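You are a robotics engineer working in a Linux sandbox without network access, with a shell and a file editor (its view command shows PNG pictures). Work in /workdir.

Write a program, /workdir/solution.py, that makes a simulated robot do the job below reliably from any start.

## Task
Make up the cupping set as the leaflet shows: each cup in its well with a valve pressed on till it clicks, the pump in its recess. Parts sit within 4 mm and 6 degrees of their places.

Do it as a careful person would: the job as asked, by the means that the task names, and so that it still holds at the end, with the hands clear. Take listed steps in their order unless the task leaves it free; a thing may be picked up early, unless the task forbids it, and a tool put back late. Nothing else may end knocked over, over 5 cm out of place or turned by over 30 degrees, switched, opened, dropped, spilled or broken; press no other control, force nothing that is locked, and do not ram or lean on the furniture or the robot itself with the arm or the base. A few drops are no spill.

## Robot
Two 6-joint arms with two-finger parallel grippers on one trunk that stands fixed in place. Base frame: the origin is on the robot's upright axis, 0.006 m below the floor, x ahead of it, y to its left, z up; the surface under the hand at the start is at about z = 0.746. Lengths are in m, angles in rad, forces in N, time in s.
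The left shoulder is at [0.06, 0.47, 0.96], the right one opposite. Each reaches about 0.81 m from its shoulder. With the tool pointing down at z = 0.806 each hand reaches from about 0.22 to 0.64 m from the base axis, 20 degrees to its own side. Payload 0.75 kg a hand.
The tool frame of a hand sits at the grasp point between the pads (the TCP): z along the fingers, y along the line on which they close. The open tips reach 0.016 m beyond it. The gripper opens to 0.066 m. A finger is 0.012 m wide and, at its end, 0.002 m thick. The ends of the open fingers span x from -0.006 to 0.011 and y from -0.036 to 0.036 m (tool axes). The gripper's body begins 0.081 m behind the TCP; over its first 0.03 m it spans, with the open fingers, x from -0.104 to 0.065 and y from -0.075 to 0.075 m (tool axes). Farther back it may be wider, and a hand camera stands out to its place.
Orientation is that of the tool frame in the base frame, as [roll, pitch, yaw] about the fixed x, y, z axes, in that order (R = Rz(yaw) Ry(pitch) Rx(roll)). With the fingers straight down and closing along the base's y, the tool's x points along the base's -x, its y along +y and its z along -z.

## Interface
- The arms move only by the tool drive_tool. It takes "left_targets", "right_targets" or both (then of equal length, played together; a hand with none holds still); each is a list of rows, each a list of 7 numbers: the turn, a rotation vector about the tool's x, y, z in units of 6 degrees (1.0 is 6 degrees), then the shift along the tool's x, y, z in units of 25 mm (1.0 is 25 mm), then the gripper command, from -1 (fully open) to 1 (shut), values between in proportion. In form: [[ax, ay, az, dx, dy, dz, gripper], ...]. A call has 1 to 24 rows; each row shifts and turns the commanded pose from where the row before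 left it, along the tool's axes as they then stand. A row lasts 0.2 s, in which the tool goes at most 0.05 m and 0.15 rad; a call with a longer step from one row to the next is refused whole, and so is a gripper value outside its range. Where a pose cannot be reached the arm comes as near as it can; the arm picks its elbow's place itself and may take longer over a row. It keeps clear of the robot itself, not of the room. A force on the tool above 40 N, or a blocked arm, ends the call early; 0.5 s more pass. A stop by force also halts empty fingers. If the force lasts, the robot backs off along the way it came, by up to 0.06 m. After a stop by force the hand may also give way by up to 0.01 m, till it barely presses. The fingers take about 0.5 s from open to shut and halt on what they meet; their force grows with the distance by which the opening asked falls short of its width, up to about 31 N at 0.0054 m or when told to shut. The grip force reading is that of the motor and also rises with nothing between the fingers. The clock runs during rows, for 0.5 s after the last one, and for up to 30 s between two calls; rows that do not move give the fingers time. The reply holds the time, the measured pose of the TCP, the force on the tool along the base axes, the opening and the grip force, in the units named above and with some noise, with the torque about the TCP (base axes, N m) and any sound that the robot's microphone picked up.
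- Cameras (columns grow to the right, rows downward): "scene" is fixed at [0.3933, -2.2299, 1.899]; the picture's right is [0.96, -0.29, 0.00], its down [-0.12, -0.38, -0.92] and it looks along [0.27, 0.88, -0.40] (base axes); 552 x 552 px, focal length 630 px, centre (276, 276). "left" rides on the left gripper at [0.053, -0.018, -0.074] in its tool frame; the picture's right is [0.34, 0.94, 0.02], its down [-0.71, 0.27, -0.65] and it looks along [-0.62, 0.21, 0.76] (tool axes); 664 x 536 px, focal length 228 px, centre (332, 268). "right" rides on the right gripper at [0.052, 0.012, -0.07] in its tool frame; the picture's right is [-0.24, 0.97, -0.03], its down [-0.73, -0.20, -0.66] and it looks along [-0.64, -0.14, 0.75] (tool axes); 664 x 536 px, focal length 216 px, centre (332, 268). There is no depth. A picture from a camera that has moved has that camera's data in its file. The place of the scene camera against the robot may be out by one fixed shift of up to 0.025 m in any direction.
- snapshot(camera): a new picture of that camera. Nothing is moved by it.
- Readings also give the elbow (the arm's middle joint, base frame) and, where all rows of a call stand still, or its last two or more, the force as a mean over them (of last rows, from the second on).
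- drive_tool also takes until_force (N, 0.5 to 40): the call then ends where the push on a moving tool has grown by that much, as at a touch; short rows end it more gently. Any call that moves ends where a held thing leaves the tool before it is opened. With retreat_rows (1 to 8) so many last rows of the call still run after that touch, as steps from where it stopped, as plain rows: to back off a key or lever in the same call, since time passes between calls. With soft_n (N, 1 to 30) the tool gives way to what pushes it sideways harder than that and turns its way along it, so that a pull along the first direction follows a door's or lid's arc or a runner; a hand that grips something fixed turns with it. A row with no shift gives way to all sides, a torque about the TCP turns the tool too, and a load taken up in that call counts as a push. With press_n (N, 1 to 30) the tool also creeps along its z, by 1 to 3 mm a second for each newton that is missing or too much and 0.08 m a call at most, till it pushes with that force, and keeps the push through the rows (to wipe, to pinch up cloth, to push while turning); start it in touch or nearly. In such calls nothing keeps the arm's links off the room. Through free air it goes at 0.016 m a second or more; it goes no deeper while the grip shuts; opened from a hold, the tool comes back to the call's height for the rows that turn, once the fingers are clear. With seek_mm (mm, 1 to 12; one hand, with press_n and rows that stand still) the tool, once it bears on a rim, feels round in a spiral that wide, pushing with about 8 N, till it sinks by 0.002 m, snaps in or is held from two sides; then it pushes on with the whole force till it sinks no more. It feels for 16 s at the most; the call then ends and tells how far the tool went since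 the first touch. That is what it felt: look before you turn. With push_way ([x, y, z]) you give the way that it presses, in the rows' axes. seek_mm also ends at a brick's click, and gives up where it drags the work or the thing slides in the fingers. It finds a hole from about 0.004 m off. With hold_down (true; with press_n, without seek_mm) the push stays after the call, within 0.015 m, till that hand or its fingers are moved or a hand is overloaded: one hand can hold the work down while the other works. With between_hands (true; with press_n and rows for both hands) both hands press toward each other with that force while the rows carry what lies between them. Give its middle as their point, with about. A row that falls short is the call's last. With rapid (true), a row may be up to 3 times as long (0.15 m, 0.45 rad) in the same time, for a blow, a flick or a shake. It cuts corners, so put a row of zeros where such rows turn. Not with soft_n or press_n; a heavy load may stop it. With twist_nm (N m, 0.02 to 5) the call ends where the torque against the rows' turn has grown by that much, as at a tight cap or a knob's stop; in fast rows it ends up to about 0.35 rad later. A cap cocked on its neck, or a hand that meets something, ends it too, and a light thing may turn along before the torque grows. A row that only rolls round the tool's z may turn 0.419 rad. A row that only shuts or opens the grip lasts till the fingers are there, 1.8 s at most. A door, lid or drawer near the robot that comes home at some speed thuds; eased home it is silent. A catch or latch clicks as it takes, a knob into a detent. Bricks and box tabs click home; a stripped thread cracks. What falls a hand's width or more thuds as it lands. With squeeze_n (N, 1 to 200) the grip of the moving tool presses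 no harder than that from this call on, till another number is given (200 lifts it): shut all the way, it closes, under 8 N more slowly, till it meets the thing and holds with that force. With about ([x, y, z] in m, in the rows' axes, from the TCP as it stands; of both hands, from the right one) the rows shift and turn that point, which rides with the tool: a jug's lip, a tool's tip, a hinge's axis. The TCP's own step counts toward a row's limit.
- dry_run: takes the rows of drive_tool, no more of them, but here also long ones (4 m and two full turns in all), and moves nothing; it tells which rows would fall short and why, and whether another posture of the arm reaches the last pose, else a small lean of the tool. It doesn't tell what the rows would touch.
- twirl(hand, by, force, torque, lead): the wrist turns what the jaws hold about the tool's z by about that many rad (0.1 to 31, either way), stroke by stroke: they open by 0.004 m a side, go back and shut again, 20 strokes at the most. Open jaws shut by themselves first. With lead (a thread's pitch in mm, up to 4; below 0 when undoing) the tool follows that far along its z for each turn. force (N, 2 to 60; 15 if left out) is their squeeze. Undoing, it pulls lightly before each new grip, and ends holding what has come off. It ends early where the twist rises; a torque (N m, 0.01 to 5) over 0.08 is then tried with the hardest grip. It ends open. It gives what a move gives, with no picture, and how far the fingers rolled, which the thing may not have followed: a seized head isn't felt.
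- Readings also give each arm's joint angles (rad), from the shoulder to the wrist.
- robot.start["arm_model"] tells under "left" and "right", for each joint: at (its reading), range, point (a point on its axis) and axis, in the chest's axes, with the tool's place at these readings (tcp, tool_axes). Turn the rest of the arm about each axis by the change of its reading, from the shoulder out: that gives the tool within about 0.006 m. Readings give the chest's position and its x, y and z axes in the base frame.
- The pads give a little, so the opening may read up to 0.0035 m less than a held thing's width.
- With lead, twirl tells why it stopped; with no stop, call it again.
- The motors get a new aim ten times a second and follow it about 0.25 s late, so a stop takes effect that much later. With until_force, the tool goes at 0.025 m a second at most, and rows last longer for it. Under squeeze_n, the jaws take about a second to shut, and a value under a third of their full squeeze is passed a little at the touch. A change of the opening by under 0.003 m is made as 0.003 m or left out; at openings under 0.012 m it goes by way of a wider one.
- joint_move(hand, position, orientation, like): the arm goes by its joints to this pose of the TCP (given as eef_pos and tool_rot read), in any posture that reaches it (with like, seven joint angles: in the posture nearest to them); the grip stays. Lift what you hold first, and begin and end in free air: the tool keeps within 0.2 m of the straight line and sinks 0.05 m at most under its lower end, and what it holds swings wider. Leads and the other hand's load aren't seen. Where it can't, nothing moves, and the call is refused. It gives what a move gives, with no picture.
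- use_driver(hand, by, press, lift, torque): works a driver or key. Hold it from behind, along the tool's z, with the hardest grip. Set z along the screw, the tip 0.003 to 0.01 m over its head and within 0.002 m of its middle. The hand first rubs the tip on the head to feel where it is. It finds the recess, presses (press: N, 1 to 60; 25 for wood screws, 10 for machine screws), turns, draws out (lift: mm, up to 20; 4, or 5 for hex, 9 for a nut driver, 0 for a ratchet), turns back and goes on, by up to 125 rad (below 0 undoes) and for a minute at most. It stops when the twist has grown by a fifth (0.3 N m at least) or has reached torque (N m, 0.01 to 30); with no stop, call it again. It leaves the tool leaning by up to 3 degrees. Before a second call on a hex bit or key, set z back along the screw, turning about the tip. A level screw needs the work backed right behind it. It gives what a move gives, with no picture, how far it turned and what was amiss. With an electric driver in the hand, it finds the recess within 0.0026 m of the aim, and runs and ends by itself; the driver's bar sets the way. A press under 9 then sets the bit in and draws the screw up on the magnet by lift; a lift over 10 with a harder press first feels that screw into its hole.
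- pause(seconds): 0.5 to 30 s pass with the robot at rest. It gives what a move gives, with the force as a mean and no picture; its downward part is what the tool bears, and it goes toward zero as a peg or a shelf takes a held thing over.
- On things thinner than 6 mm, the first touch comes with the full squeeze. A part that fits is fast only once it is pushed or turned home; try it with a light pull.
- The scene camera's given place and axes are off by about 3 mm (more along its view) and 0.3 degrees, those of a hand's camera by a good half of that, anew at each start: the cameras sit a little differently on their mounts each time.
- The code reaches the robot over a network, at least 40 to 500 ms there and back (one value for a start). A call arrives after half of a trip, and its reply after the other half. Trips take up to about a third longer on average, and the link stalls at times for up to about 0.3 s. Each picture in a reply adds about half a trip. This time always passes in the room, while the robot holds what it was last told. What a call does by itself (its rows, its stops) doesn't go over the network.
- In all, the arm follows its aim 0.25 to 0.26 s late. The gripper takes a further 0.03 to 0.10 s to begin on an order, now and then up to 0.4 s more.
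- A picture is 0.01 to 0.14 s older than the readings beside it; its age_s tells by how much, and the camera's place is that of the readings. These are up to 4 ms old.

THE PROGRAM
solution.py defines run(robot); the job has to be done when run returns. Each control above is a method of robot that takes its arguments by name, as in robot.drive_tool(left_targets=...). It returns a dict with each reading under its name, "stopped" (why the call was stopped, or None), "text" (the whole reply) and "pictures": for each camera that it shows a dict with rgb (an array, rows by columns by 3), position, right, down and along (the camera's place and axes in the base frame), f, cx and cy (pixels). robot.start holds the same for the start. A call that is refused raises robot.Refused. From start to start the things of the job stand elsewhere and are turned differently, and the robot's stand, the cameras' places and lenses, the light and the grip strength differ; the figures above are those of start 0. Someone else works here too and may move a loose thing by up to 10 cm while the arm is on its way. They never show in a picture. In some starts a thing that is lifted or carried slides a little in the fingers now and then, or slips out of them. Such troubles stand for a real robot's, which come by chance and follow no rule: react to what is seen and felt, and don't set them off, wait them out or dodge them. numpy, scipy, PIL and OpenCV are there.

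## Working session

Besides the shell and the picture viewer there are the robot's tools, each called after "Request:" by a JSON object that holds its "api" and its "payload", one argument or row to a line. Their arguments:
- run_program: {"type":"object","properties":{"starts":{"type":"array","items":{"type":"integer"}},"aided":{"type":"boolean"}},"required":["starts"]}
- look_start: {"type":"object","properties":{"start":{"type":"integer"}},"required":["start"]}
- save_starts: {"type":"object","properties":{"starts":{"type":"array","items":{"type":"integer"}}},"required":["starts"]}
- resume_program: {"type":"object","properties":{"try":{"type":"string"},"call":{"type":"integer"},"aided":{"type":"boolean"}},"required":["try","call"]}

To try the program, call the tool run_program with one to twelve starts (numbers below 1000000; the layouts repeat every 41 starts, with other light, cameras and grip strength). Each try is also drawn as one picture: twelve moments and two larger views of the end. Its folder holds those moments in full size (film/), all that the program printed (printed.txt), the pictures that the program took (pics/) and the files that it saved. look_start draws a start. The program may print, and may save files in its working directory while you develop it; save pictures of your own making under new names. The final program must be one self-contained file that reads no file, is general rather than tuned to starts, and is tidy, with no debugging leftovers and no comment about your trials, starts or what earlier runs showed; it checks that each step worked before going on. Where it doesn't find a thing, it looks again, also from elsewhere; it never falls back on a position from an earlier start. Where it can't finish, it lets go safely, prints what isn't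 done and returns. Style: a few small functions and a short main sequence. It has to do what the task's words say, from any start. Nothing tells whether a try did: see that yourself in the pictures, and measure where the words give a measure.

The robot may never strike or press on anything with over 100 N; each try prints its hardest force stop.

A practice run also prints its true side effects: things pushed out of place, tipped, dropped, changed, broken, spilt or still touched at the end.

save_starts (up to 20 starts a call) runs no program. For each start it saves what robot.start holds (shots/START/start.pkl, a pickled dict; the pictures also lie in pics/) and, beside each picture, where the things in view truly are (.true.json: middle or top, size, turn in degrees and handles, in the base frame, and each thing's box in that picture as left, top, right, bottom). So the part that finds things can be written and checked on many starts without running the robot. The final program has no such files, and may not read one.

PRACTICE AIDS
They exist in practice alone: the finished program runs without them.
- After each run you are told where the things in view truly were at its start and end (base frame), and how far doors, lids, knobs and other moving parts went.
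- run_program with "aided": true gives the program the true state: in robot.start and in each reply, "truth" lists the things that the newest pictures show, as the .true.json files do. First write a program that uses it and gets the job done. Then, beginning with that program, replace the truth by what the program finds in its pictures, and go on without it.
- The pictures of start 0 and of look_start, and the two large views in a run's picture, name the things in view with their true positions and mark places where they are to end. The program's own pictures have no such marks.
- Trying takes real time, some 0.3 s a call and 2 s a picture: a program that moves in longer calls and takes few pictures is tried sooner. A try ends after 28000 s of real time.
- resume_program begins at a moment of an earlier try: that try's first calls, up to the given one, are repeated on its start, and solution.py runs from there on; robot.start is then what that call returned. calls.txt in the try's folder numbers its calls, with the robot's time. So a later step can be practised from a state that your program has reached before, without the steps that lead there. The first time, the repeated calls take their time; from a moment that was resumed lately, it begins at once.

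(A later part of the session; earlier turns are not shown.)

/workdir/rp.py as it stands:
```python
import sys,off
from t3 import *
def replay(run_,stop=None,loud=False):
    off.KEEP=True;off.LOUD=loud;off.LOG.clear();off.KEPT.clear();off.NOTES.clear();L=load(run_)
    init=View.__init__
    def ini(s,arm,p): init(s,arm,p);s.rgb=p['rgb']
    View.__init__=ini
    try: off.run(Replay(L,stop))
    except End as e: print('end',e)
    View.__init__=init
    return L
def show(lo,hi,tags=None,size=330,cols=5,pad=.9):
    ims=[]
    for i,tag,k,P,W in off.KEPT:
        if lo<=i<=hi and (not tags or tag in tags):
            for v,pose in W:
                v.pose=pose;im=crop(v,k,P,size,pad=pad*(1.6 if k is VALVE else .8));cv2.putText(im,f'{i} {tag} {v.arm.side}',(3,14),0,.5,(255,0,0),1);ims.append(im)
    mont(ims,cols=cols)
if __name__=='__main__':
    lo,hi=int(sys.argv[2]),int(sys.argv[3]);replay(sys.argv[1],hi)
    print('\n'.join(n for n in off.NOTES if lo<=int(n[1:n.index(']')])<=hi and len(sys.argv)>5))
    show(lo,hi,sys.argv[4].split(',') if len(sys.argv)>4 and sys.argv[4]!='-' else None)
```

```bash
cd /workdir && grep -v register runs/012_start12/notes.txt | cut -c1-190
```

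```text
[31] holder 12 12 [504.3 72.7 770.8] [([ 4. , -3.5, 5.5, -11.1, 3. , 25.1]), ([-29.8, -8.2, 2.9, 73.3, 35.1, -84.2])]
[36] found pump 0.87 [ 492.9 -151.4 771.9] [0.17, -0.99, 0.01]
[36] found valve 0.98 [ 442. -191.3 758.3] [-0.01, -0.0, 1.0]
[42] found valve 0.98 [ 561.8 -116.9 764.8] [-0.91, -0.39, 0.16]
[42] found valve 0.98 [ 442. -191.3 758.3] [-0.01, -0.0, 1.0]
[42] found valve 0.93 [ 484.9 -383.3 758.8] [1.0, 0.1, -0.0]
[42] found valve 0.7 [ 539.1 -355.9 768.8] [0.58, 0.82, -0.04]
[48] found valve 0.99 [ 484.3 -382.9 758.8] [0.99, 0.1, 0.04]
[48] found valve 0.98 [ 440.2 -140.1 756.4] [0.01, -0.08, 1.0]
[48] found valve 0.98 [ 561.8 -116.9 764.8] [-0.91, -0.39, 0.16]
[48] found valve 0.95 [ 441.9 -191.2 758.3] [-0.01, -0.01, 1.0]
[48] found valve 0.7 [ 539.1 -355.8 768.8] [0.58, 0.81, -0.03]
[54] found medium cup 0.96 [505. 451.1 760.2] [0.0, -0.0, 1.0]
[54] found slim cup 0.95 [421. 480.1 760.9] [-0.01, -0.01, 1.0]
[54] found large cup 0.92 [444.1 420.3 759.7] [-0.02, -0.01, 1.0]
[54] found broad cup 0.92 [498.4 362.3 758.8] [0.01, 0.01, 1.0]
[60] found slim cup 0.95 [421. 480.1 760.9] [-0.01, -0.01, 1.0]
[60] found broad cup 0.93 [498.4 362.6 760. ] [0.0, 0.0, 1.0]
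[60] found large cup 0.91 [443.8 420.3 759.7] [-0.01, -0.01, 1.0]
[60] found medium cup 0.9 [505.2 452. 758.9] [0.0, -0.01, 1.0]
[60] found small cup 0.89 [519.5 270. 759.4] [-0.0, 0.03, 1.0]
[66] refine small cup [0.85, 0.87] [0.4 2.1 1. ] [-0.01, -0.01, 1.0]
[66] PLAN the small cup 0.02 left final 0.038 tilts [35, 35] [519.6 271.9 796.4] [544.6 -2.6 794.4]
[69] refine small cup [0.82, 0.77] [ 0.1 0.9 -0.2] [-0.0, -0.02, 1.0]
[71] at pick [0.6 0.2 0.4] [ 1. -0.8 0.9]
[72] shut 0.036 0.038 12.2
[75] held [(0.84)] 1 [-0.2 1. -0.8] [ 1.8 -1.5 -0.1] 0.036
[80] held [(0.81), (0.73)] 1 [ 0.1 0.2 -0.2] [-0.1 -0.3 -0. ] 0.036
[83] above [-1.3 0.4 13.2] [-0.77, 0.95, 1.03, -0.01, 0.52, 0.0]
[84] entered [-0.6 0.3 7.2] [ 0.6 -0.1 0.6]
[85] lowered [-0.3 -1.2 0.1] [-4.1 4.4 3. ]
[87] held [(0.76), (0.47)] 1 [0.4 2.1 0.2] [-0.5 -2. -0. ] 0.036
[87] offset [1. 0.5 1.7]
[92] refine small cup [0.78, 0.72] [-0.1 1.8 -0. ] [0.0, -0.05, 1.0]
[92] CONFIRM the small cup [1.2 0.1 0. ]
[99] refine slim cup [0.95, 0.95] [-0.5 0.4 -1.8] [-0.01, -0.0, 1.0]
[99] PLAN the slim cup 0.4 left relay 0.032 tilts [-28, -28] [426.2 480.6 792.2] [343.5 95.3 782.9]
[102] refine slim cup [0.93, 0.89] [0.2 0.2 0.2] [0.0, -0.0, 1.0]
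[105] at pick [ 0.3 -0.8 -0.7] [ 3.1 -0.4 -0.2]
[106] shut 0.0306 0.032 12.2
[110] held [(0.9)] 1 [ 1.9 -1. 0.8] [-1.3 0.5 -0. ] 0.0306
[111] set down [-1.1 -0.5 -0.1] 0.018945363132578885 [-4.4 5. 1.4]
[121] refine slim cup [0.81, 0.8] [-1.5 3. -1.6] [-0.0, 0.0, 1.0]
[121] PLAN the slim cup 0.0 right final 0.032 tilts [21, 21] [337.9 103.8 784.6] [546. -53.2 794.3]
[123] refine slim cup [0.83, 0.87] [ 0.2 -0.2 0.4] [-0.0, 0.0, 1.0]
[126] at pick [0.4 0.4 1.5] [-0.3 0.2 0.6]
[127] shut 0.0306 0.032 12.9
[130] held [(0.76)] 1 [-1. -1. -0.8] [ 3.6 2.6 -0.2] 0.0306
[135] held [(0.77), (0.89)] 1 [0.1 0.4 0.2] [-2.1 -2. -0. ] 0.0306
[137] above [ 0.3 0.2 14.9] [0.71, 0.95, 0.94, -0.0, 0.86, -0.02]
[138] entered [-1.2 -1.6 7.1] [-3.2 -2.8 0.4]
[139] lowered [ 0.3 -0.3 0.2] [-3.3 -5. 1.2]
[141] held [(0.66), (0.54)] 1 [-1.4 1.2 -0. ] [ 1.8 -0.9 -0. ] 0.0306
[141] offset [ 1.1 -0. 1.7]
[146] refine slim cup [0.74, 0.65] [2. 1.1 0.5] [-0.03, -0.02, 1.0]
[146] CONFIRM the slim cup [0.9 0. 0. ]
[152] refine medium cup [0.94, 0.97] [ 0.1 -0.4 0.7] [-0.0, -0.0, 1.0]
[152] PLAN the medium cup 0.0 left final 0.044 tilts [21, 21] [506.7 451.4 796. ] [545.5 53.9 794.3]
[154] refine medium cup [0.93, 0.91] [-0.2 0.3 0. ] [-0.0, -0.0, 1.0]
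[157] at pick [-1.6 0.3 -1.5] [ 1.2 -0.6 -1.7]
[158] shut 0.0426 0.044 11.3
[162] held [(0.79)] 1 [ 1.7 -0.4 0.1] [ 1.4 -1.2 -0. ] 0.0426
[167] held [(0.87), (0.75)] 1 [-0. 0.6 0.5] [ 0.2 -0.7 -0. ] 0.0426
[170] above [ 0.5 -1.7 16.7] [-0.71, 0.92, 1.0, 0.01, 0.81, -0.03]
[171] entered [-1.3 -0.1 6.5] [-0.7 -0.8 0.1]
[172] lowered [-0.3 0.2 0.2] [-4.4 4.2 3.1]
[174] held [(0.77), (0.5)] 1 [-2.2 -1.1 0. ] [ 3.4 0.1 -0.1] 0.0426
[174] offset [2.6 0.4 3.5]
[179] refine medium cup [0.73, 0.72] [ 1. -0.1 -1.2] [0.0, -0.03, 1.0]
[179] CONFIRM the medium cup [ 1.5 -1.4 0. ]
[186] refine large cup [0.95, 0.98] [ 0.1 -0.3 -0.2] [-0.02, -0.0, 1.0]
[186] PLAN the large cup 0.0 left final 0.05 tilts [21, 21] [444.9 419.8 796. ] [545.3 117.5 794.3]
[188] refine large cup [0.95, 0.95] [0.4 0.6 0.3] [-0.01, -0.01, 1.0]
[190] at pick [-0.6 0.3 -0.1] [0.9 0.5 1.9]
[191] shut 0.0471 0.05 11.7
[194] held [(0.82)] 1 [ 1.2 0.1 -0.2] [ 1.6 -0.8 -0. ] 0.0471
[199] held [(0.83), (0.79)] 1 [ 0. -0.5 -0.2] [ 0.1 0. -0. ] 0.0471
[202] above [-1.3 1.4 11.5] [-0.63, 0.78, 1.27, 0.0, 0.7, 0.02]
[203] entered [-1.2 0.8 7. ] [0.1 0.3 0. ]
[204] lowered [-0.1 0.4 0.7] [ 0.8 -0.7 1.6]
[206] held [(0.8), (0.49)] 1 [-0.4 2.4 -0.6] [ 2.9 -3.5 -0.2] 0.0471
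[206] offset [ 2.8 -0.3 4.8]
[211] refine large cup [0.78, 0.73] [-1.5 -0.8 0.9] [0.02, 0.01, 1.0]
[211] CONFIRM the large cup [0.7 0.9 0. ]
[217] refine broad cup [0.92, 0.95] [ 0.6 0.2 -0.9] [0.0, -0.0, 1.0]
[217] PLAN the broad cup 0.0 left final 0.056 tilts [21, 21] [500.5 362.5 795.6] [545. 187.1 794.3]
[219] refine broad cup [0.93, 0.93] [-0.1 0.2 0.1] [-0.0, -0.0, 1.0]
[221] at pick [-0.1 0.6 -1. ] [ 1.4 -0.6 1.4]
[222] shut 0.0531 0.056 12.4
[225] held [(0.77)] 1 [0.1 0.9 0.7] [ 3.1 -1.4 -0.1] 0.0531
[230] held [(0.81), (0.77)] 1 [-0.3 -0.3 0.1] [-1.4 0.7 -0. ] 0.0531
[232] above [-0.5 -0.1 14.9] [-0.53, 0.67, 1.49, -0.01, 0.59, 0.02]
[233] entered [ 0. -0.3 8.2] [ 1.9 -0.9 1.1]
[234] lowered [ 0.5 -0.3 0.4] [ 0.4 -0.7 3.5]
[236] held [(0.74), (0.39)] 1 [-3.6 2.5 1.7] [ 5.8 -3.1 -0.4] 0.0531
[236] offset [4.8 1.9 6.4]
[236] CAUGHT
[239] held [(0.75), (0.69)] 1 [ 2.5 -1.8 -1. ] [-2.5 1.5 0.3] 0.0531
[242] above [-1.3 -0.3 14.3] [-0.53, 0.64, 1.57, -0.0, 0.47, 0.03]
[243] entered [ 0.9 -1.1 11.5] [-5.1 1.4 2.3]
[244] lowered [0.7 0.4 1.8] [ 1.1 -0.2 3.3]
[246] held [(0.74), (0.46)] 1 [-3.4 1.3 0.2] [ 4.3 -1.4 -0.2] 0.0531
[246] offset [4.1 2.3 4.3]
[246] CAUGHT
[249] held [(0.75), (0.69)] 4 [ 4.7 -1.7 0. ] [-10.5 4.2 -0.2] 0.0531
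[254] held [(0.88), (0.77)] 1 [-1.4 0.8 -0.5] [ 5.2 -2.6 -0.3] 0.0531
[254] offset [ 2.8 13.5 5.8]
[257] held [(0.84), (0.54)] 1 [ 0.3 -0.4 0.1] [-0.4 0.7 -0. ] 0.0531
[257] offset [ 1. 14.8 0.7]
[260] above [-1.7 1.3 14.4] [-0.53, 0.65, 1.53, -0.01, 0.53, 0.04]
[261] entered [0.2 0.5 8.3] [-2.9 2.4 1.1]
[262] lowered [-0.7 -0.1 0.8] [-0.1 0.5 2.5]
[264] held [(0.8), (0.44)] 1 [-2.9 1.2 0.5] [ 5.5 -2.8 -0.3] 0.0531
[264] offset [4.6 1.3 6. ]
[264] CAUGHT
[267] held [(0.8), (0.66)] 4 [ 3.6 -1.8 -0. ] [-8.5 4.2 0.2] 0.0531
[270] above [ 0.4 -0.6 15.1] [-0.53, 0.68, 1.46, -0.01, 0.63, 0.01]
[271] entered [ 0.1 -0.1 7.7] [ 0.7 -0.4 0.9]
[272] lowered [1.1 0. 1.1] [1.2 0.4 3.7]
[274] held [(0.74), (0.47)] 2 [-5.8 2.6 0.9] [ 9.8 -4.7 -1. ] 0.0531
[274] offset [ 5.8 2.1 10.8]
[274] CAUGHT
[277] held [(0.88), (0.63)] 4 [ 5.1 -2.6 -1.3] [-6.6 3.4 1. ] 0.0531
[280] above [-0.6 0.4 14.2] [-0.53, 0.65, 1.53, -0.0, 0.52, 0.04]
[281] entered [ 0.4 -1.4 9.8] [-4.2 2.1 1.6]
[282] lowered [0.8 1.3 0.6] [-0.1 0.5 2.6]
[284] held [(0.79), (0.42)] 1 [-3.5 2.9 0.8] [ 5.8 -3.3 -0.4] 0.0531
[284] offset [5.8 1.5 6.7]
[284] CAUGHT
[287] held [(0.78), (0.82)] 1 [ 3.6 -2.6 -1. ] [-5.6 3.1 0.4] 0.0531
[288] above [ 0.4 -0.2 15. ] [-0.53, 0.65, 1.54, 0.0, 0.51, 0.02]
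[289] entered [-0.6 -0.2 8.8] [ 0.2 -1.4 1.1]
[290] lowered [-0.2 -1. 0.6] [ 1.4 -0.4 0.4]
[292] held [(0.85), (0.45)] 1 [-5. 2.4 0.9] [ 6.8 -3.2 -0.5] 0.0531
[292] offset [5.3 1.7 7.4]
[292] CAUGHT
[295] held [(0.79), (0.74)] 2 [ 4.6 -1.9 -0.9] [-4.8 2.4 0.4] 0.0531
[295] SETBACK the broad cup does not go in
[301] held [(0.74)] 4 [ 0.3 -0.5 0.4] [-1.4 1.9 -0.1] 0.0531
[302] set down [ 0.6 -0.2 -0.3] 0.01827035381955433 [-2.7 4.6 2.1]
[309] refine broad cup [0.76, 0.77] [-0.9 -0.4 -1.8] [0.0, -0.02, 1.0]
[309] PLAN the broad cup 0.0 left final 0.056 tilts [21, 21] [340.5 -62.6 784.3] [545. 187.1 794.3]
[311] refine broad cup [0.75, 0.74] [ 0.3 0.3 -0.2] [-0.01, -0.01, 1.0]
[314] at pick [-0.1 1.8 -3.1] [ 1.1 -2.8 -2.1]
[315] shut 0.0534 0.056 12.4
[318] held [(0.74)] 1 [ 2.6 -0.5 3.9] [-6.3 1.9 -0.4] 0.0534
[323] held [(0.8), (0.79)] 1 [-1.1 0.3 -0.5] [ 5.2 -0.9 -0.2] 0.0534
[326] above [-0.9 -0.1 14.4] [-0.53, 0.7, 1.43, -0.01, 0.67, -0.0]
[327] entered [-0.1 1. 7.7] [-1.3 0. 1.6]
[328] lowered [ 0.5 -0.2 1. ] [1.2 1.1 1.4]
[330] held [(0.84), (0.39)] 1 [-2.2 0.7 0.6] [ 3.7 -1.5 -0.1] 0.0534
[330] offset [2.1 1.6 4. ]
[335] refine broad cup [0.85, 0.82] [-0.4 -1.1 0.4] [-0.0, 0.01, 1.0]
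[335] CONFIRM the broad cup [0.7 0.4 0. ]
[341] refine valve [0.96, 0.96] [ 1. -0.1 -0.9] [-0.01, 0.0, 1.0]
[341] PLAN the valve on the small cup 0.29 right final 0.017 tilts [28, 28] [ 441.5 -192.3 777.4] [543.5 -3.8 832.4]
[343] refine valve [0.96, 0.97] [ 0.2 -0.3 -0. ] [-0.0, -0.0, 1.0]
[346] at pick [1.5 0.7 1.3] [-1.7 -1.9 0.6]
[347] shut 0.0159 0.017 33.0
[350] held [(0.96)] 1 [-1. -1.5 -2.4] [ 2.3 2.5 -0.1] 0.0159
[355] cup [(0.55), (0.79)] [-0.3 -0.5 0.5]
[355] held [(0.97), (0.68)] 1 [-0.2 -0.2 1.2] [-0.6 -0.8 0. ] 0.0159
[358] above [ 0.3 0. 11.1] [0.77, 0.95, 0.85, -0.01, 0.81, 0.01]
[359] lowered [ 1.7 1.2 10.5] [-0.8 -0.7 -0.1]
[361] cup [(0.68), (0.76)] [-0.4 -0.6 0.7]
[361] held [(0.97), (0.68)] 1 [-0.4 -0.1 -0.2] [-0.3 -0.1 -0. ] 0.0159
[361] offset [ 2.3 10.4 0.8]
[361] CAUGHT
[364] cup [(0.71), (0.85)] [-0.4 -0.5 0.4]
[364] held [(0.96), (0.68)] 1 [0.3 0.2 0.2] [ 0.2 -0. 0. ] 0.0159
[367] above [-0.7 -1.5 8.8] [0.77, 0.95, 0.86, -0.0, 0.81, -0.01]
[368] entered [-0.4 -0.1 6. ] [-3.9 -4.5 0.3]
[369] lowered [-0.3 0.9 0.5] [-1.1 -2.3 1.3]
[371] cup [(0.63), (0.78)] [-0.4 0.7 2.6]
[371] held [(0.95), (0.68)] 1 [ 0. -0.1 -0.2] [ 0.5 0.9 -0. ] 0.0159
[371] offset [ 0.5 -1.5 0.9]
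[379] pressed 8 [ 6.6 5.5 23.5] snap
[385] refine valve [0.96, 0.94] [ 0.4 1. -0.5] [-0.01, -0.01, 1.0]
[385] CONFIRM the valve on the small cup [ 1. -0.5 0. ]
[392] refine valve [0.89, 0.89] [ 1.5 -4.4 2.4] [-0.99, -0.17, -0.01]
[392] PLAN the valve on the slim cup 0.64 right final 0.017 tilts [-28, 63] [ 546.5 -124.1 774.8] [539.1 -59.1 829.5]
[394] refine valve [0.9, 0.93] [ 0. -0.1 -0.1] [-0.99, -0.16, -0.0]
[396] at pick [-0.8 0. -1.1] [-1.8 -2.2 1.3]
[397] shut 0.0159 0.017 33.1
[401] held [(0.91)] 1 [ 2.4 1.4 -0.3] [-3.5 -2.7 -0.2] 0.0159
[406] cup [(0.68), (0.74)] [-0.3 1.3 -0.1]
[406] held [(0.82), (0.97)] 1 [-3.4 -2.5 -0.5] [ 3.3 3.3 -0.2] 0.0159
[411] cup [(0.69), (0.67)] [-0.6 1.4 0.8]
[411] held [(0.76), (0.99)] 1 [0.1 0.8 0.3] [ 1.2 -1.2 -0. ] 0.0159
[411] offset [ 0.5 11.1 2.2]
[414] above [-0.3 -0.1 10.3] [0.71, 0.73, 1.64, -0.01, -0.34, -0.01]
[415] entered [0.9 0.4 5.1] [-2.2 -2.1 1.8]
[416] lowered [0.2 0.8 0.6] [0.2 0.4 2. ]
[418] cup [(0.55), (0.54)] [-0. 0.8 1.1]
[418] held [(0.78), (0.94)] 1 [-0.1 -1.2 -0.2] [-0.7 1.4 -0. ] 0.0159
[418] offset [ 0.6 -0.1 1.6]
[425] pressed 7 [ 4.7 3.7 23.3] snap
[431] refine valve [0.97, 0.98] [-0. 0.1 -0.4] [0.03, 0.02, 1.0]
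[431] CONFIRM the valve on the slim cup [ 0.4 -0.4 0. ]
[438] refine valve [0.99, 0.99] [ 1. -0.6 -0.3] [1.0, 0.08, 0.04]
[438] PLAN the valve on the medium cup 1.01 right final 0.017 tilts [-32, 56] [ 502.9 -382. 765.8] [539.9 50. 830.3]
[440] refine valve [0.98, 0.95] [ 0.2 0.2 -0.1] [1.0, 0.09, 0.02]
[444] at pick [ 0.6 0.1 -0.3] [-5.3 -0.8 1.7]
[445] shut 0.0156 0.017 33.1
[449] held [(0.84)] 1 [2.4 1.5 0.2] [-4.2 -3.2 -0.2] 0.0156
[454] cup [(0.64), (0.72)] [-0.6 0.2 -0.1]
[454] held [(0.92), (1.0)] 1 [-3.4 -2.8 0.2] [ 4.9 3.4 -0.3] 0.0156
[459] cup [(0.21), (0.61)] [-0.2 -0.6 0.3]
[459] held [(0.67), (0.3)] 6 [-3.4 -2.4 -0.5] [ 7.2 5.2 -0.7] 0.0156
[459] offset [5.8 7.5 9.1]
[464] cup [(0.74), (0.65)] [-0.6 0.4 -0.2]
[464] held [(0.95), (1.0)] 1 [3.1 2.6 1.2] [-7.4 -7.1 -0.8] 0.0156
[464] offset [ 4.2 10.6 9.8]
[469] cup [(0.68), (0.62)] [-0.3 1.2 0.1]
[469] held [(0.9), (0.99)] 1 [ 1.1 0.6 -0.3] [-1.8 -0.1 -0.1] 0.0156
[469] offset [ 2.7 12.6 3.1]
[472] above [ 0.6 -1. 9.3] [0.82, 0.94, 1.08, 0.02, 0.18, -0.02]
[473] lowered [1.6 1.3 8.7] [-2.1 -2.2 1.4]
[475] cup [(0.58), (0.57)] [-0.9 0.6 0.6]
[475] held [(0.91), (1.0)] 1 [-0.7 -0.2 -0.3] [ 2.2 1.9 -0.1] 0.0156
[475] offset [2.1 8.1 2.4]
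[475] CAUGHT
[478] cup [(0.66), (0.63)] [-0.2 1.1 -0.3]
[478] held [(0.94), (0.99)] 1 [ 0.1 -0.4 0.5] [-1.3 -0.9 0. ] 0.0156
[481] above [ 1.4 -3. 9.3] [0.82, 0.94, 1.1, -0.01, 0.15, -0.0]
[482] entered [-1. 0.2 5.2] [-2.7 -4. 1. ]
[483] lowered [0.9 0.9 3.9] [-1.3 -2.4 1.9]
[485] cup [(0.4), (0.55)] [-1.2 1.8 0.4]
[485] held [(0.93), (1.0)] 1 [-0.1 0.1 -0. ] [-0. -0.1 -0. ] 0.0156
[485] offset [6. 2.6 0.6]
[485] CAUGHT
[488] cup [(0.62), (0.63)] [-1.8 2.2 0.5]
[488] held [(0.92), (1.0)] 1 [ 0.2 0.5 -0.1] [ 0.3 -0.2 -0. ] 0.0156
[491] above [-1.6 0.2 7.5] [0.83, 0.94, 1.1, 0.03, 0.14, -0.04]
[492] entered [ 2.9 -0.3 7.8] [-1.5 -2.3 1.6]
[493] lowered [4.3 0.3 8.8] [-0.9 -2.7 4.9]
[495] cup [(0.45), (0.64)] [-0.9 1.7 -0.6]
[495] held [(0.92), (1.0)] 1 [ 0.1 -0.1 0.2] [-0.8 -0.3 -0. ] 0.0156
[495] offset [4.1 9.5 1.6]
[495] CAUGHT
[498] cup [(0.61), (0.6)] [-1.5 1.9 0.1]
[498] held [(0.88), (1.0)] 1 [-0.4 -0.2 -0.1] [ 1.9 1.2 -0. ] 0.0156
[501] above [-0.2 0.2 12.7] [0.83, 0.93, 1.12, 0.03, 0.1, -0.08]
[502] entered [-0.8 0.3 2.1] [-2.1 -4.1 2.4]
[503] lowered [-1.9 1. -0. ] [-2.6 -3.4 2.8]
[505] cup [(0.23), (0.69)] [ 0.1 -0.8 0.1]
[505] held [(0.63), (0.31)] 6 [-3.4 -3.5 -0.3] [ 7. 6.8 -0.9] 0.0156
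[505] offset [ 5.7 -0.8 9.9]
[505] CAUGHT
[508] cup [(0.7), (0.5)] [-1.4 1.2 0. ]
[508] held [(0.88), (1.0)] 1 [3.2 2.7 0.2] [-6.2 -5.9 0.9] 0.0156
[513] cup [(0.27), (0.64)] [ 0.1 -1.4 -0.3]
[513] held [(0.91), (-0.01)] 6 [2.6 2.6 0.2] [-3.9 -2.5 -0.2] 0.0156
[513] offset [ 8.9 14.5 5.2]
[513] SETBACK the valve on the medium cup does not go in
[520] held [(0.91)] 1 [ 0. -0.5 0.6] [-0.2 0.5 -1.2] 0.0156
[522] set down [ 0.9 0.6 -1.3] 0.002751615952689801 [-0.7 -1. 3.1]
[529] refine valve [0.97, 0.97] [ 1.5 -3.2 1.6] [-0.01, 0.0, 1.0]
[529] PLAN the valve on the medium cup 0.18 right final 0.017 tilts [42, 42] [ 438.4 -146. 777.3] [541.5 51.7 831.7]
[531] refine valve [0.69, 0.08] [ 0.1 -0. 0.1] [-0.01, 0.0, 1.0]
[531] SETBACK the valve is not where it was expected
[538] found valve 0.93 [ 441.6 -143.2 758. ] [-0.01, -0.01, 1.0]
[544] refine valve [0.8, 0.99] [-1.6 1.2 -1.6] [0.59, 0.81, 0.03]
[544] PLAN the valve on the large cup inf left final 0.017 tilts [111, -161] [ 536.2 -356.4 767.3] [544. 118.4 810.3]
[544] SETBACK there is no way to grip the valve
[553] refine valve [0.93, 0.91] [ 1.4 0.3 -1.4] [-0.01, 0.01, 1.0]
[553] PLAN the valve on the large cup 0.41 right relay 0.017 tilts [0, 0] [ 445.7 -140.4 776.1] [342.2 -97. 769.3]
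[557] refine valve [0.96, 1.0] [-0.3 0. -0.2] [-0.01, 0.0, 1.0]
[561] at pick [-1. 0.4 0.1] [0.8 0.3 1.6]
[562] shut 0.0159 0.017 32.7
[565] held [(0.98)] 1 [-0.1 0.1 1.2] [-0.4 -0.3 -0. ] 0.0159
[567] set down [ 0.5 0.3 -0.4] 0.003705467144678787 [-2.8 -3.3 0.6]
[576] refine valve [0.98, 0.96] [ 1.4 -1.7 -1.6] [-0.01, -0.01, 1.0]
[576] PLAN the valve on the large cup 0.43 left final 0.017 tilts [21, 21] [ 341.7 -101. 767.9] [543.8 118.5 832.5]
[578] refine valve [0.99, 1.0] [0.4 0.1 0.1] [-0.01, 0.0, 1.0]
[582] at pick [-0.5 0.7 -1.3] [-1.2 2.1 -0.7]
[583] shut 0.0159 0.017 33.0
[586] held [(0.89)] 1 [ 2.3 -0.6 -0.9] [ 2.5 -1.2 -0.1] 0.0159
[591] cup [(0.84), (0.68)] [-0.2 -0.7 0.4]
[591] held [(1.0), (0.88)] 1 [-1.2 0.6 1.6] [-2. 1.3 -0.1] 0.0159
[594] above [-0.2 0.7 11.5] [-0.63, 0.74, 1.22, -0.0, 0.82, 0.03]
[595] entered [ 1.3 -0.3 7.9] [ 0.8 -0.7 1.1]
[596] lowered [ 0.7 -0. 2.3] [ 1.1 -0.6 1.3]
[598] cup [(0.72), (0.37)] [-1. -0.1 2.1]
[598] held [(0.89), (0.88)] 1 [-0.5 0.4 -0.2] [ 2.9 -2.2 -0.1] 0.0159
[598] offset [0.6 0.6 3.4]
[603] pressed 5 [ 5.7 -3.5 17.1] snap
[609] refine valve [0.97, 0.94] [-0.6 0.3 -0.6] [-0.03, 0.01, 1.0]
[609] CONFIRM the valve on the large cup [ 1. -0.6 0. ]
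[615] refine valve [0.94, 0.94] [-0.8 -0.5 0.1] [0.87, 0.49, 0.04]
[615] PLAN the valve on the broad cup 1.37 right relay 0.017 tilts [10, 8] [ 342.2 -338.8 768.2] [342.7 20. 769.2]
[617] refine valve [0.96, 1.0] [ 0. -0.2 0.3] [0.87, 0.49, 0.05]
[620] at pick [ 1.3 -1. -0.3] [ 1.3 0.8 -1.6]
[621] shut 0.0156 0.017 33.3
[624] held [(0.86)] 1 [-0.5 -0.2 0.7] [-0. 0.4 -1. ] 0.0156
[626] set down [-0.8 -0.6 -1.4] 0.0032539723004606502 [-1.1 -0.9 -0.3]
[636] refine valve [0.96, 1.0] [ 0.2 -1.8 1.9] [0.99, -0.05, -0.11]
[636] PLAN the valve on the broad cup 0.62 left relay 0.017 tilts [-5, 1] [344.5 16.9 767.9] [343.5 338. 768.9]
[638] refine valve [0.96, 0.99] [ 0.2 -0.4 -1.2] [1.0, -0.02, -0.03]
[641] at pick [ 1.4 -0.5 0.1] [-2.4 4.3 1.4]
[642] shut 0.0159 0.017 32.6
[645] held [(0.97)] 1 [-0.1 1. -1.4] [0.1 0.5 3.6] 0.0159
[647] set down [ 0.5 -0.2 -0.6] 0.004965121381233173 [-2.6 1.6 0.6]
[654] refine valve [0.94, 0.93] [-2.5 0.2 0.3] [0.86, -0.5, 0.04]
[654] PLAN the valve on the broad cup 0.49 left final 0.017 tilts [-32, 56] [345.9 335.4 765.3] [538. 191.2 830.3]
[656] refine valve [0.93, 0.93] [ 0.7 -0.5 0.4] [0.87, -0.49, -0.08]
[658] at pick [ 0.4 0.1 -2. ] [-3.1 1.4 1.7]
[659] shut 0.0159 0.017 32.7
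[663] held [(0.95)] 1 [1.1 0.4 0.3] [-1.2 1. -0. ] 0.0159
[668] cup [(0.75), (0.81)] [-1.2 0. 0.6]
[668] held [(0.87), (0.74)] 1 [-1.5 0.9 0.3] [ 0.9 -0.1 -0. ] 0.0159
[671] above [-0.4 0.2 10.9] [-0.53, 0.53, 1.95, 0.01, -0.3, 0.01]
[672] entered [-0.3 0.1 4.6] [-3.3 2.2 0.6]
[673] lowered [-0.3 0.2 0.8] [-3.1 2.2 2.1]
[675] cup [(0.54), (0.68)] [-3.1 0.7 0.7]
[675] held [(0.85), (0.99)] 1 [-0.5 -0. -0.2] [-1.5 0.8 -0. ] 0.0159
[675] offset [1.3 0.4 1.7]
[681] pressed 6 [ 2.8 -2.7 18. ] snap
[687] refine valve [0.97, 0.96] [-2. 0.1 -0.1] [0.0, -0.01, 1.0]
[687] CONFIRM the valve on the broad cup [ 1.9 -0.1 0. ]
[693] refine valve [0.81, 0.99] [ 0.3 0. -0.2] [0.59, 0.81, 0.02]
[693] PLAN the valve on the medium cup inf left final 0.017 tilts [110, -161] [ 536.5 -356.3 767. ] [544.3 54.9 810.3]
[693] SETBACK there is no way to grip the valve
[701] refine valve [0.8, 1.0] [-0.2 -0.3 0.8] [0.58, 0.81, 0.01]
[701] PLAN the valve on the medium cup inf left final 0.017 tilts [110, -161] [ 536.3 -356.6 767.8] [544.3 54.9 810.3]
[701] SETBACK there is no way to grip the valve
[709] refine valve [0.81, 1.0] [ 0.2 0.2 -0.4] [0.58, 0.81, 0.02]
[709] PLAN the valve on the medium cup inf left final 0.017 tilts [110, -161] [ 536.5 -356.4 767.4] [544.3 54.9 810.3]
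[709] SETBACK there is no way to grip the valve
[717] refine pump [0.87, 0.87] [ 0.2 0.6 -0.4] [0.17, -0.99, 0.01]
[717] PLAN the pump 0.77 right relay 0.03 tilts [-2, -1] [ 509.2 -245.4 783.4] [340. -26.1 775.2]
[719] refine pump [0.86, 0.83] [0. 0.1 0.1] [0.17, -0.99, 0.01]
[722] at pick [ 0.2 0.7 -0.7] [0.1 0.8 2. ]
[723] shut 0.0291 0.03 22.7
[726] held [(0.8)] 1 [0.8 1.5 2. ] [-0.3 0. 0.7] 0.0291
[727] set down [ 0.7 1. -0.1] 0.007070343048108163 [0.8 0.8 2. ]
[735] refine pump [0.85, 0.85] [ 0. -4. -1.3] [-0.0, -1.0, -0.0]
[735] PLAN the pump 0.3 left final 0.03 tilts [1, 1] [340.9 -36.6 773.7] [460.4 61.4 788.4]
[737] refine pump [0.86, 0.86] [ 0.2 -0.6 0.3] [-0.0, -1.0, -0.01]
[740] at pick [ 0.3 1.7 -3.8] [ 0.6 -2.9 1.3]
[741] shut 0.0291 0.03 23.2
[744] held [(0.88)] 1 [ 0.7 -2.7 5.3] [-0.2 -0. -0.3] 0.0291
[749] held [(0.88), (0.74)] 1 [-0.1 1.9 -0.3] [0.1 0. 0.5] 0.0291
[752] above [ 0.3 -0.4 16.1] [-0.79, 0.97, 0.87, -0.01, 1.29, 0.78]
[753] entered [-0.2 0.6 8.7] [-2.2 2.5 0.5]
[754] lowered [0.9 0. 2.2] [-0.9 2.7 2.6]
[756] held [(0.88), (0.68)] 1 [ 0.3 0. -0.4] [-0. -0. -0.] 0.0291
[756] offset [1.2 1.8 0.1]
[761] refine pump [0.83, 0.72] [0.4 0.4 0.5] [-0.0, -1.0, -0.01]
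[761] CONFIRM the pump [0.5 0.5 0.6]
```

View /workdir/runs/012_start3/film.png

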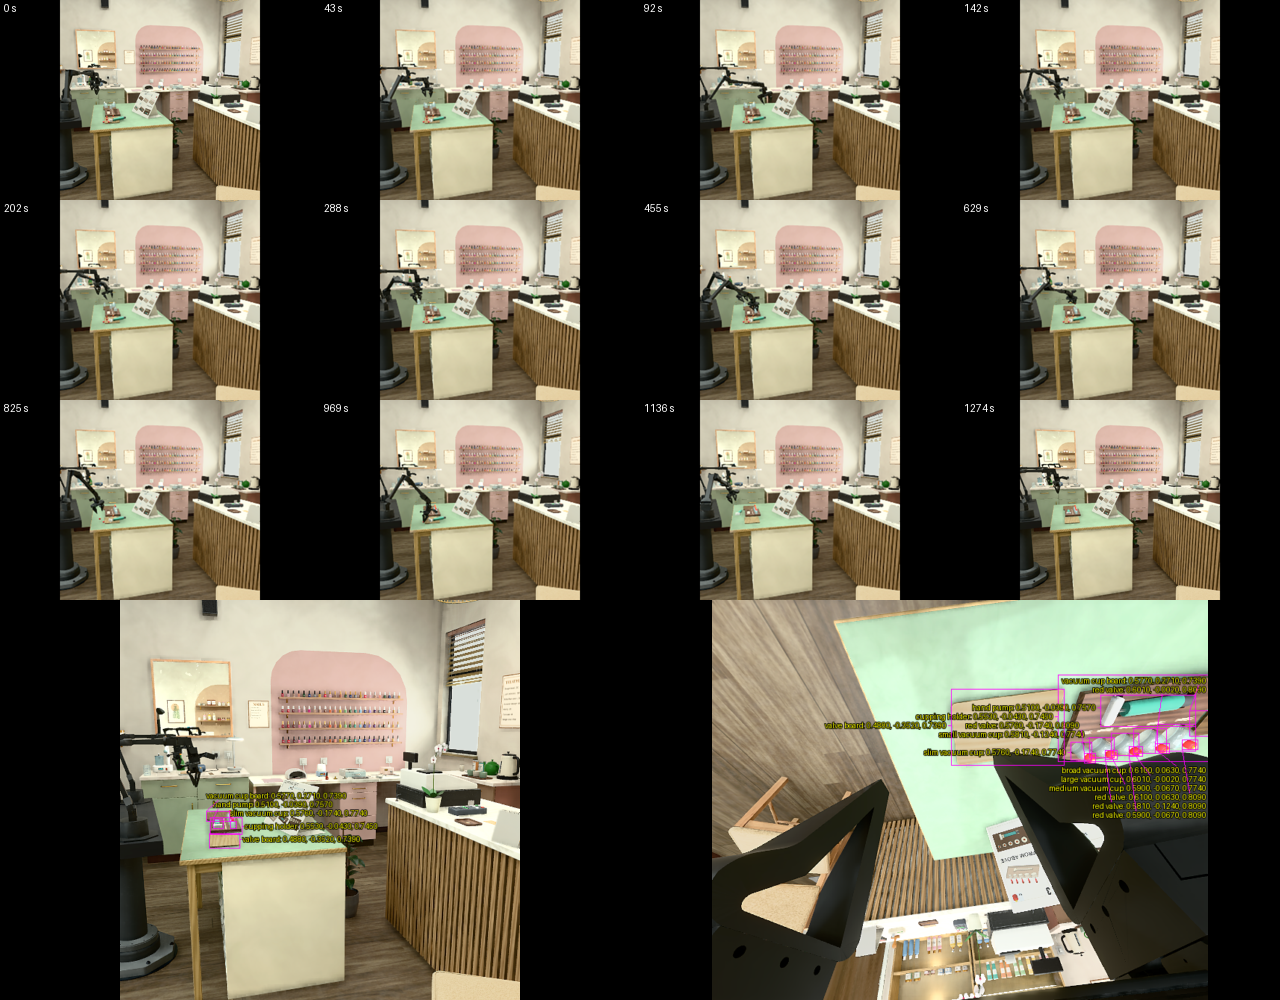

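```bash
cd /workdir && grep -E "PLAN|CAUGHT|SETBACK|pressed|CONFIRM" runs/012_start3/notes.txt | cut -c1-150; echo; awk '/PLAN the pump/{f=1} f' runs/012_start3/notes.txt | grep -v register | cut -c1-150 | head -90
```

```text
[59] PLAN the large cup 0.16 left final 0.05 tilts [49, 49] [527.2 283.8 780.7] [596.4 1.1 780.1]
[86] CONFIRM the large cup [ 0.9 -0.1 0. ]
[92] PLAN the broad cup 0.02 left final 0.056 tilts [35, 35] [624.6 272. 780.7] [606.8 68.9 780.3]
[120] CONFIRM the broad cup [1.9 0.2 0. ]
[127] PLAN the medium cup 0.4 left relay 0.044 tilts [14, 14] [649.4 342.9 779.9] [381.2 -61.9 771.9]
[148] PLAN the medium cup 0.0 right final 0.044 tilts [28, 28] [382.8 -56.2 770.6] [589.8 -62.6 780.3]
[179] CONFIRM the medium cup [ 0.4 -0.2 0. ]
[185] PLAN the small cup 0.4 left relay 0.038 tilts [7, 7] [576.1 173.2 780.6] [381.6 -22.5 771.6]
[205] PLAN the small cup 0.0 right final 0.038 tilts [21, 21] [381.8 -15.8 770.8] [ 582.9 -119.2 780.1]
[224] CAUGHT
[234] CAUGHT
[247] CONFIRM the small cup [0.9 0.7 0. ]
[253] PLAN the slim cup 0.4 left relay 0.032 tilts [-7, -7] [527.9 373.6 779.3] [422.9 56.7 770.7]
[273] PLAN the slim cup 0.0 right final 0.032 tilts [21, 21] [421.9 63. 771.2] [ 576.1 -170.3 780.1]
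[297] CONFIRM the slim cup [ 0.1 -0.3 0. ]
[303] PLAN the valve on the large cup 0.5 right final 0.017 tilts [42, 42] [ 433. -351.6 762.5] [594.5 -2.9 817.6]
[328] pressed 4 [ 5.7 4.9 15.2] snap
[334] CONFIRM the valve on the large cup [ 1.9 -0.6 0. ]
[341] PLAN the valve on the broad cup 0.42 right relay 0.017 tilts [-7, -7] [ 458.9 -245. 762.4] [383.2 -96.3 754.7]
[360] PLAN the valve on the broad cup 0.05 left final 0.017 tilts [35, 35] [379.2 -97.2 754.9] [604.5 70.6 818. ]
[390] pressed 8 [ 5.5 -3.9 20.5] snap
[396] CONFIRM the valve on the broad cup [ 2.4 -0.4 0. ]
[403] PLAN the valve on the medium cup 1.04 right relay 0.017 tilts [10, 8] [ 440.1 -454.3 762.6] [ 382.3 -258.6 755.1]
[419] PLAN the valve on the medium cup 0.7 right final 0.017 tilts [-26, 63] [ 385.5 -256. 750.7] [583.2 -67.7 815.3]
[447] pressed 7 [ 4.2 3.9 18.9] snap
[453] CONFIRM the valve on the medium cup [ 0.9 -0.6 0. ]
[461] PLAN the valve on the small cup 0.54 right final 0.017 tilts [21, 21] [ 530.4 -212. 754.8] [ 581.4 -120.2 818.4]
[486] pressed 3 [ 0.7 -0.3 9. ] snap
[492] CONFIRM the valve on the small cup [ 1.7 -1. 0. ]
[498] PLAN the valve on the slim cup 1.7 right final 0.017 tilts [-22, 70] [ 401.9 -404.4 752.8] [ 567.4 -175.3 814.4]
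[531] pressed 5 [ 1.3 1.2 15.7] snap
[537] CONFIRM the valve on the slim cup [ 0.8 -0.5 0. ]
[543] PLAN the pump 1.33 right final 0.03 tilts [13, 13] [ 537.5 -399.8 770.1] [507.6 -40.2 774.7]
[563] SETBACK the pump does not go in
[577] PLAN the pump 1.32 right final 0.03 tilts [13, 13] [415.4 11.2 761.4] [507.6 -40.2 774.7]
[583] SETBACK stopped in row 7 (right hand): the held thing left the tool; the commanded pose is now the measured one
[598] PLAN the pump 1.33 right final 0.03 tilts [13, 13] [408.9 9.2 761.2] [507.6 -40.2 774.7]
[619] CAUGHT
[629] CAUGHT
[649] CONFIRM the pump [6.1 0.6 1.5]
[649] SETBACK the pump is not in place
[657] PLAN the pump 1.74 right final 0.03 tilts [15, 20] [507.1 -44.5 775.8] [507.4 -41.6 774.8]
[682] CONFIRM the pump [1.2 0.3 0.2]

[543] PLAN the pump 1.33 right final 0.03 tilts [13, 13] [ 537.5 -399.8 770.1] [507.6 -40.2 774.7]
[545] refine pump [0.83, 0.82] [-0. 0.1 -0.2] [-0.95, -0.32, -0.0]
[548] at pick [-0.8 0.3 -0. ] [-3.2 -0.8 0.8]
[549] shut 0.029 0.03 23.8
[553] held [(0.59)] 6 [ 0.1 0.2 -0.4] [-0.2 0. 0.2] 0.029
[558] held [(0.59), (0.71)] 6 [-0.7 0.7 1.5] [ 0.3 -0.1 -0.9] 0.029
[563] held [(0.57), (0.75)] 6 [-0. -0. 0.3] [ 0.1 -0. 0.1] 0.029
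[563] offset [3.9 9.2 0.8]
[563] SETBACK the pump does not go in
[569] held [(0.58)] 6 [ 0.7 -0.4 -0.5] [-0.3 0.2 -0.5] 0.029
[570] set down [-0.4 -0.7 -0.7] 0.009539052164878603 [-1.5 -1.7 4.6]
[577] refine pump [0.78, 0.8] [-0. -0.3 1.3] [-0.5, -0.87, -0.01]
[577] PLAN the pump 1.32 right final 0.03 tilts [13, 13] [415.4 11.2 761.4] [507.6 -40.2 774.7]
[579] refine pump [0.76, 0.7] [ 0. -0.1 -0.4] [-0.5, -0.87, -0.0]
[581] at pick [-0.6 -0.3 -0.7] [0.5 1.3 1.7]
[582] shut 0.029 0.03 24.0
[583] SETBACK stopped in row 7 (right hand): the held thing left the tool; the commanded pose is now the measured one
[592] found pump 0.87 [444.4 99.7 751.7] [-0.36, -0.93, -0.01]
[598] refine pump [0.81, 0.75] [ 0.8 1.4 -1.4] [-0.37, -0.93, -0.0]
[598] PLAN the pump 1.33 right final 0.03 tilts [13, 13] [408.9 9.2 761.2] [507.6 -40.2 774.7]
[600] refine pump [0.82, 0.83] [ 0. -0.2 -0.2] [-0.37, -0.93, 0.0]
[603] at pick [ 0.1 0.5 -0.7] [-3.5 -4.3 0.5]
[604] shut 0.029 0.03 24.0
[607] held [(0.72)] 6 [ 1.4 3.5 -1.7] [-0.4 0.1 0.9] 0.029
[612] held [(0.62), (0.75)] 1 [-1.1 -0.3 3.1] [ 0.2 -0. -0.9] 0.029
[615] above [ 0.2 -0. 14.9] [0.72, 1.05, 0.78, 0.14, 1.13, -0.77]
[616] entered [-0.3 -0.7 9.9] [0.4 0.5 2.6]
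[617] lowered [-1.8 -0.2 3.1] [-4. -5.2 6.8]
[619] held [(0.63), (0.57)] 6 [-2.5 1.4 -6. ] [ 2. -0.2 2.2] 0.029
[619] offset [ 4.5 -3.1 2.8]
[619] CAUGHT
[622] held [(0.62), (0.66)] 6 [ 3.1 -1.1 -5.6] [-2.2 0.5 4. ] 0.029
[625] above [ 0.2 -1.1 10.5] [0.64, 1.17, 0.57, 0.39, 1.32, -0.85]
[626] entered [-1.6 -0.6 6.9] [-1. -1.4 0.9]
[627] lowered [-0.5 0.7 3.1] [-3.2 -3.1 4.3]
[629] held [(0.58), (0.49)] 6 [-4.7 0.7 -0.4] [ 2.3 -0.3 1. ] 0.029
[629] offset [5.7 2.6 2.5]
[629] CAUGHT
[632] held [(0.67), (0.68)] 6 [ 2.2 -1.1 -11.5] [-1.2 0.5 4.9] 0.029
[637] held [(0.68), (0.66)] 6 [ 1.5 0.2 -1.4] [-0.6 0.1 0.7] 0.029
[637] offset [ 1.7 10.2 1. ]
[640] above [ 1.3 1.3 17.7] [0.63, 1.0, 0.92, 0.47, 1.03, -1.0]
[641] entered [-0.5 -0.4 6.8] [-4. -2.5 2.8]
[642] lowered [0.1 0.6 1.6] [-1.6 -3.4 3. ]
[644] held [(0.62), (0.66)] 6 [-3. 0.6 -4.8] [ 1.3 -0.1 2.5] 0.029
[644] offset [ 3.1 -3.3 2.8]
[649] refine pump [0.62, 0.63] [-2. -5.8 0.6] [-0.13, -0.99, 0.03]
[649] CONFIRM the pump [6.1 0.6 1.5]
[649] SETBACK the pump is not in place
[657] refine pump [0.69, 0.71] [ 0.3 1.5 -3.6] [-0.12, -0.99, 0.09]
[657] PLAN the pump 1.74 right final 0.03 tilts [15, 20] [507.1 -44.5 775.8] [507.4 -41.6 774.8]
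[659] refine pump [0.67, 0.61] [-0. -0.1 0.2] [-0.12, -0.99, 0.09]
[661] at pick [-0.2 -0. -1.1] [0.3 0.4 2.2]
[662] shut 0.029 0.03 24.0
[665] held [(0.58)] 6 [0.5 0.1 0.5] [-0.4 0.1 0.4] 0.029
[670] held [(0.57), (0.71)] 6 [ 0.2 -0. 0.3] [-0.1 0. -0.1] 0.029
[673] above [-1. -1.5 9.7] [0.68, 1.02, 0.88, 0.32, 1.03, -0.89]
[674] entered [ 1.3 0.5 10.7] [-3.4 -2.3 1.5]
[675] lowered [1.2 1.1 2.7] [ 1. 1.4 -0.2]
[677] held [(0.68), (0.7)] 1 [ 0. 0.3 -0.3] [ 0.1 -0. 0. ] 0.029
[677] offset [2.2 3. 0.5]
[682] refine pump [0.78, 0.82] [ 0.5 -1.1 0.3] [-0.13, -0.99, -0.0]
[682] CONFIRM the pump [1.2 0.3 0.2]
```

```bash
cd /workdir && grep register runs/012_start12/notes.txt | awk -F'[][]' '$2>=445 && $2<=515' | cut -c1-120; python3 rp.py 012_start12 454 459 held,cup
```

```text
[454] register right 0.71 [-1.2 1.5 0.3]
[454] register left 0.74 [-0.9 -1.5 1.2]
[459] register right 0.25 [-3.4 -0.7 2.3]
[459] register right 0.23 [-2.6 1.3 1.7]
[459] register left 0.69 [-0.9 -1.3 1.3]
[464] register right 0.65 [0.1 1.1 0.1]
[464] register left 0.74 [-0.9 -1.5 1.3]
[469] register right 0.7 [-3.3 3.1 0.8]
[469] register left 0.74 [-0.9 -1.5 1.3]
[475] register right 0.72 [-2.3 1.8 1. ]
[475] register left 0.73 [-0.8 -1.5 1.2]
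[478] register right 0.73 [-1.8 2.2 0.4]
[478] register left 0.74 [-0.8 -1.7 1.1]
[485] register right 0.23 [-2.2 -0.9 1.7]
[485] register right 0.63 [-6.8 6.3 0.1]
[485] register left 0.7 [-0.9 -1.5 1.3]
[488] register right 0.7 [-2.5 2.5 0.9]
[488] register left 0.72 [-0.9 -1.4 1.3]
[495] register right 0.27 [-1.3 -0.7 1.8]
[495] register right 0.67 [-6.7 5.3 0.3]
[495] register left 0.7 [-1. -1.7 1.2]
[498] register right 0.73 [-2.3 2.3 0.7]
[498] register left 0.69 [-1. -1.6 1.2]
[505] register right 0.21 [-0.5 -1.2 1.4]
[505] register right 0.25 [-5.4 0.2 0.8]
[505] register left 0.68 [-1. -1.6 1.2]
[508] register right 0.25 [-0.9 0.3 2. ]
[508] register right 0.73 [-9.5 8. -0.1]
[508] register left 0.72 [-1. -1.6 1.2]
[513] register right 0.26 [-3.8 0.3 1.9]
[513] register right 0.21 [-2.1 0.5 2.3]
[513] register left 0.7 [-1. -1.5 1.3]
Trying again: the broad cup does not go in.
cpu 43 calls 460
end 460
```

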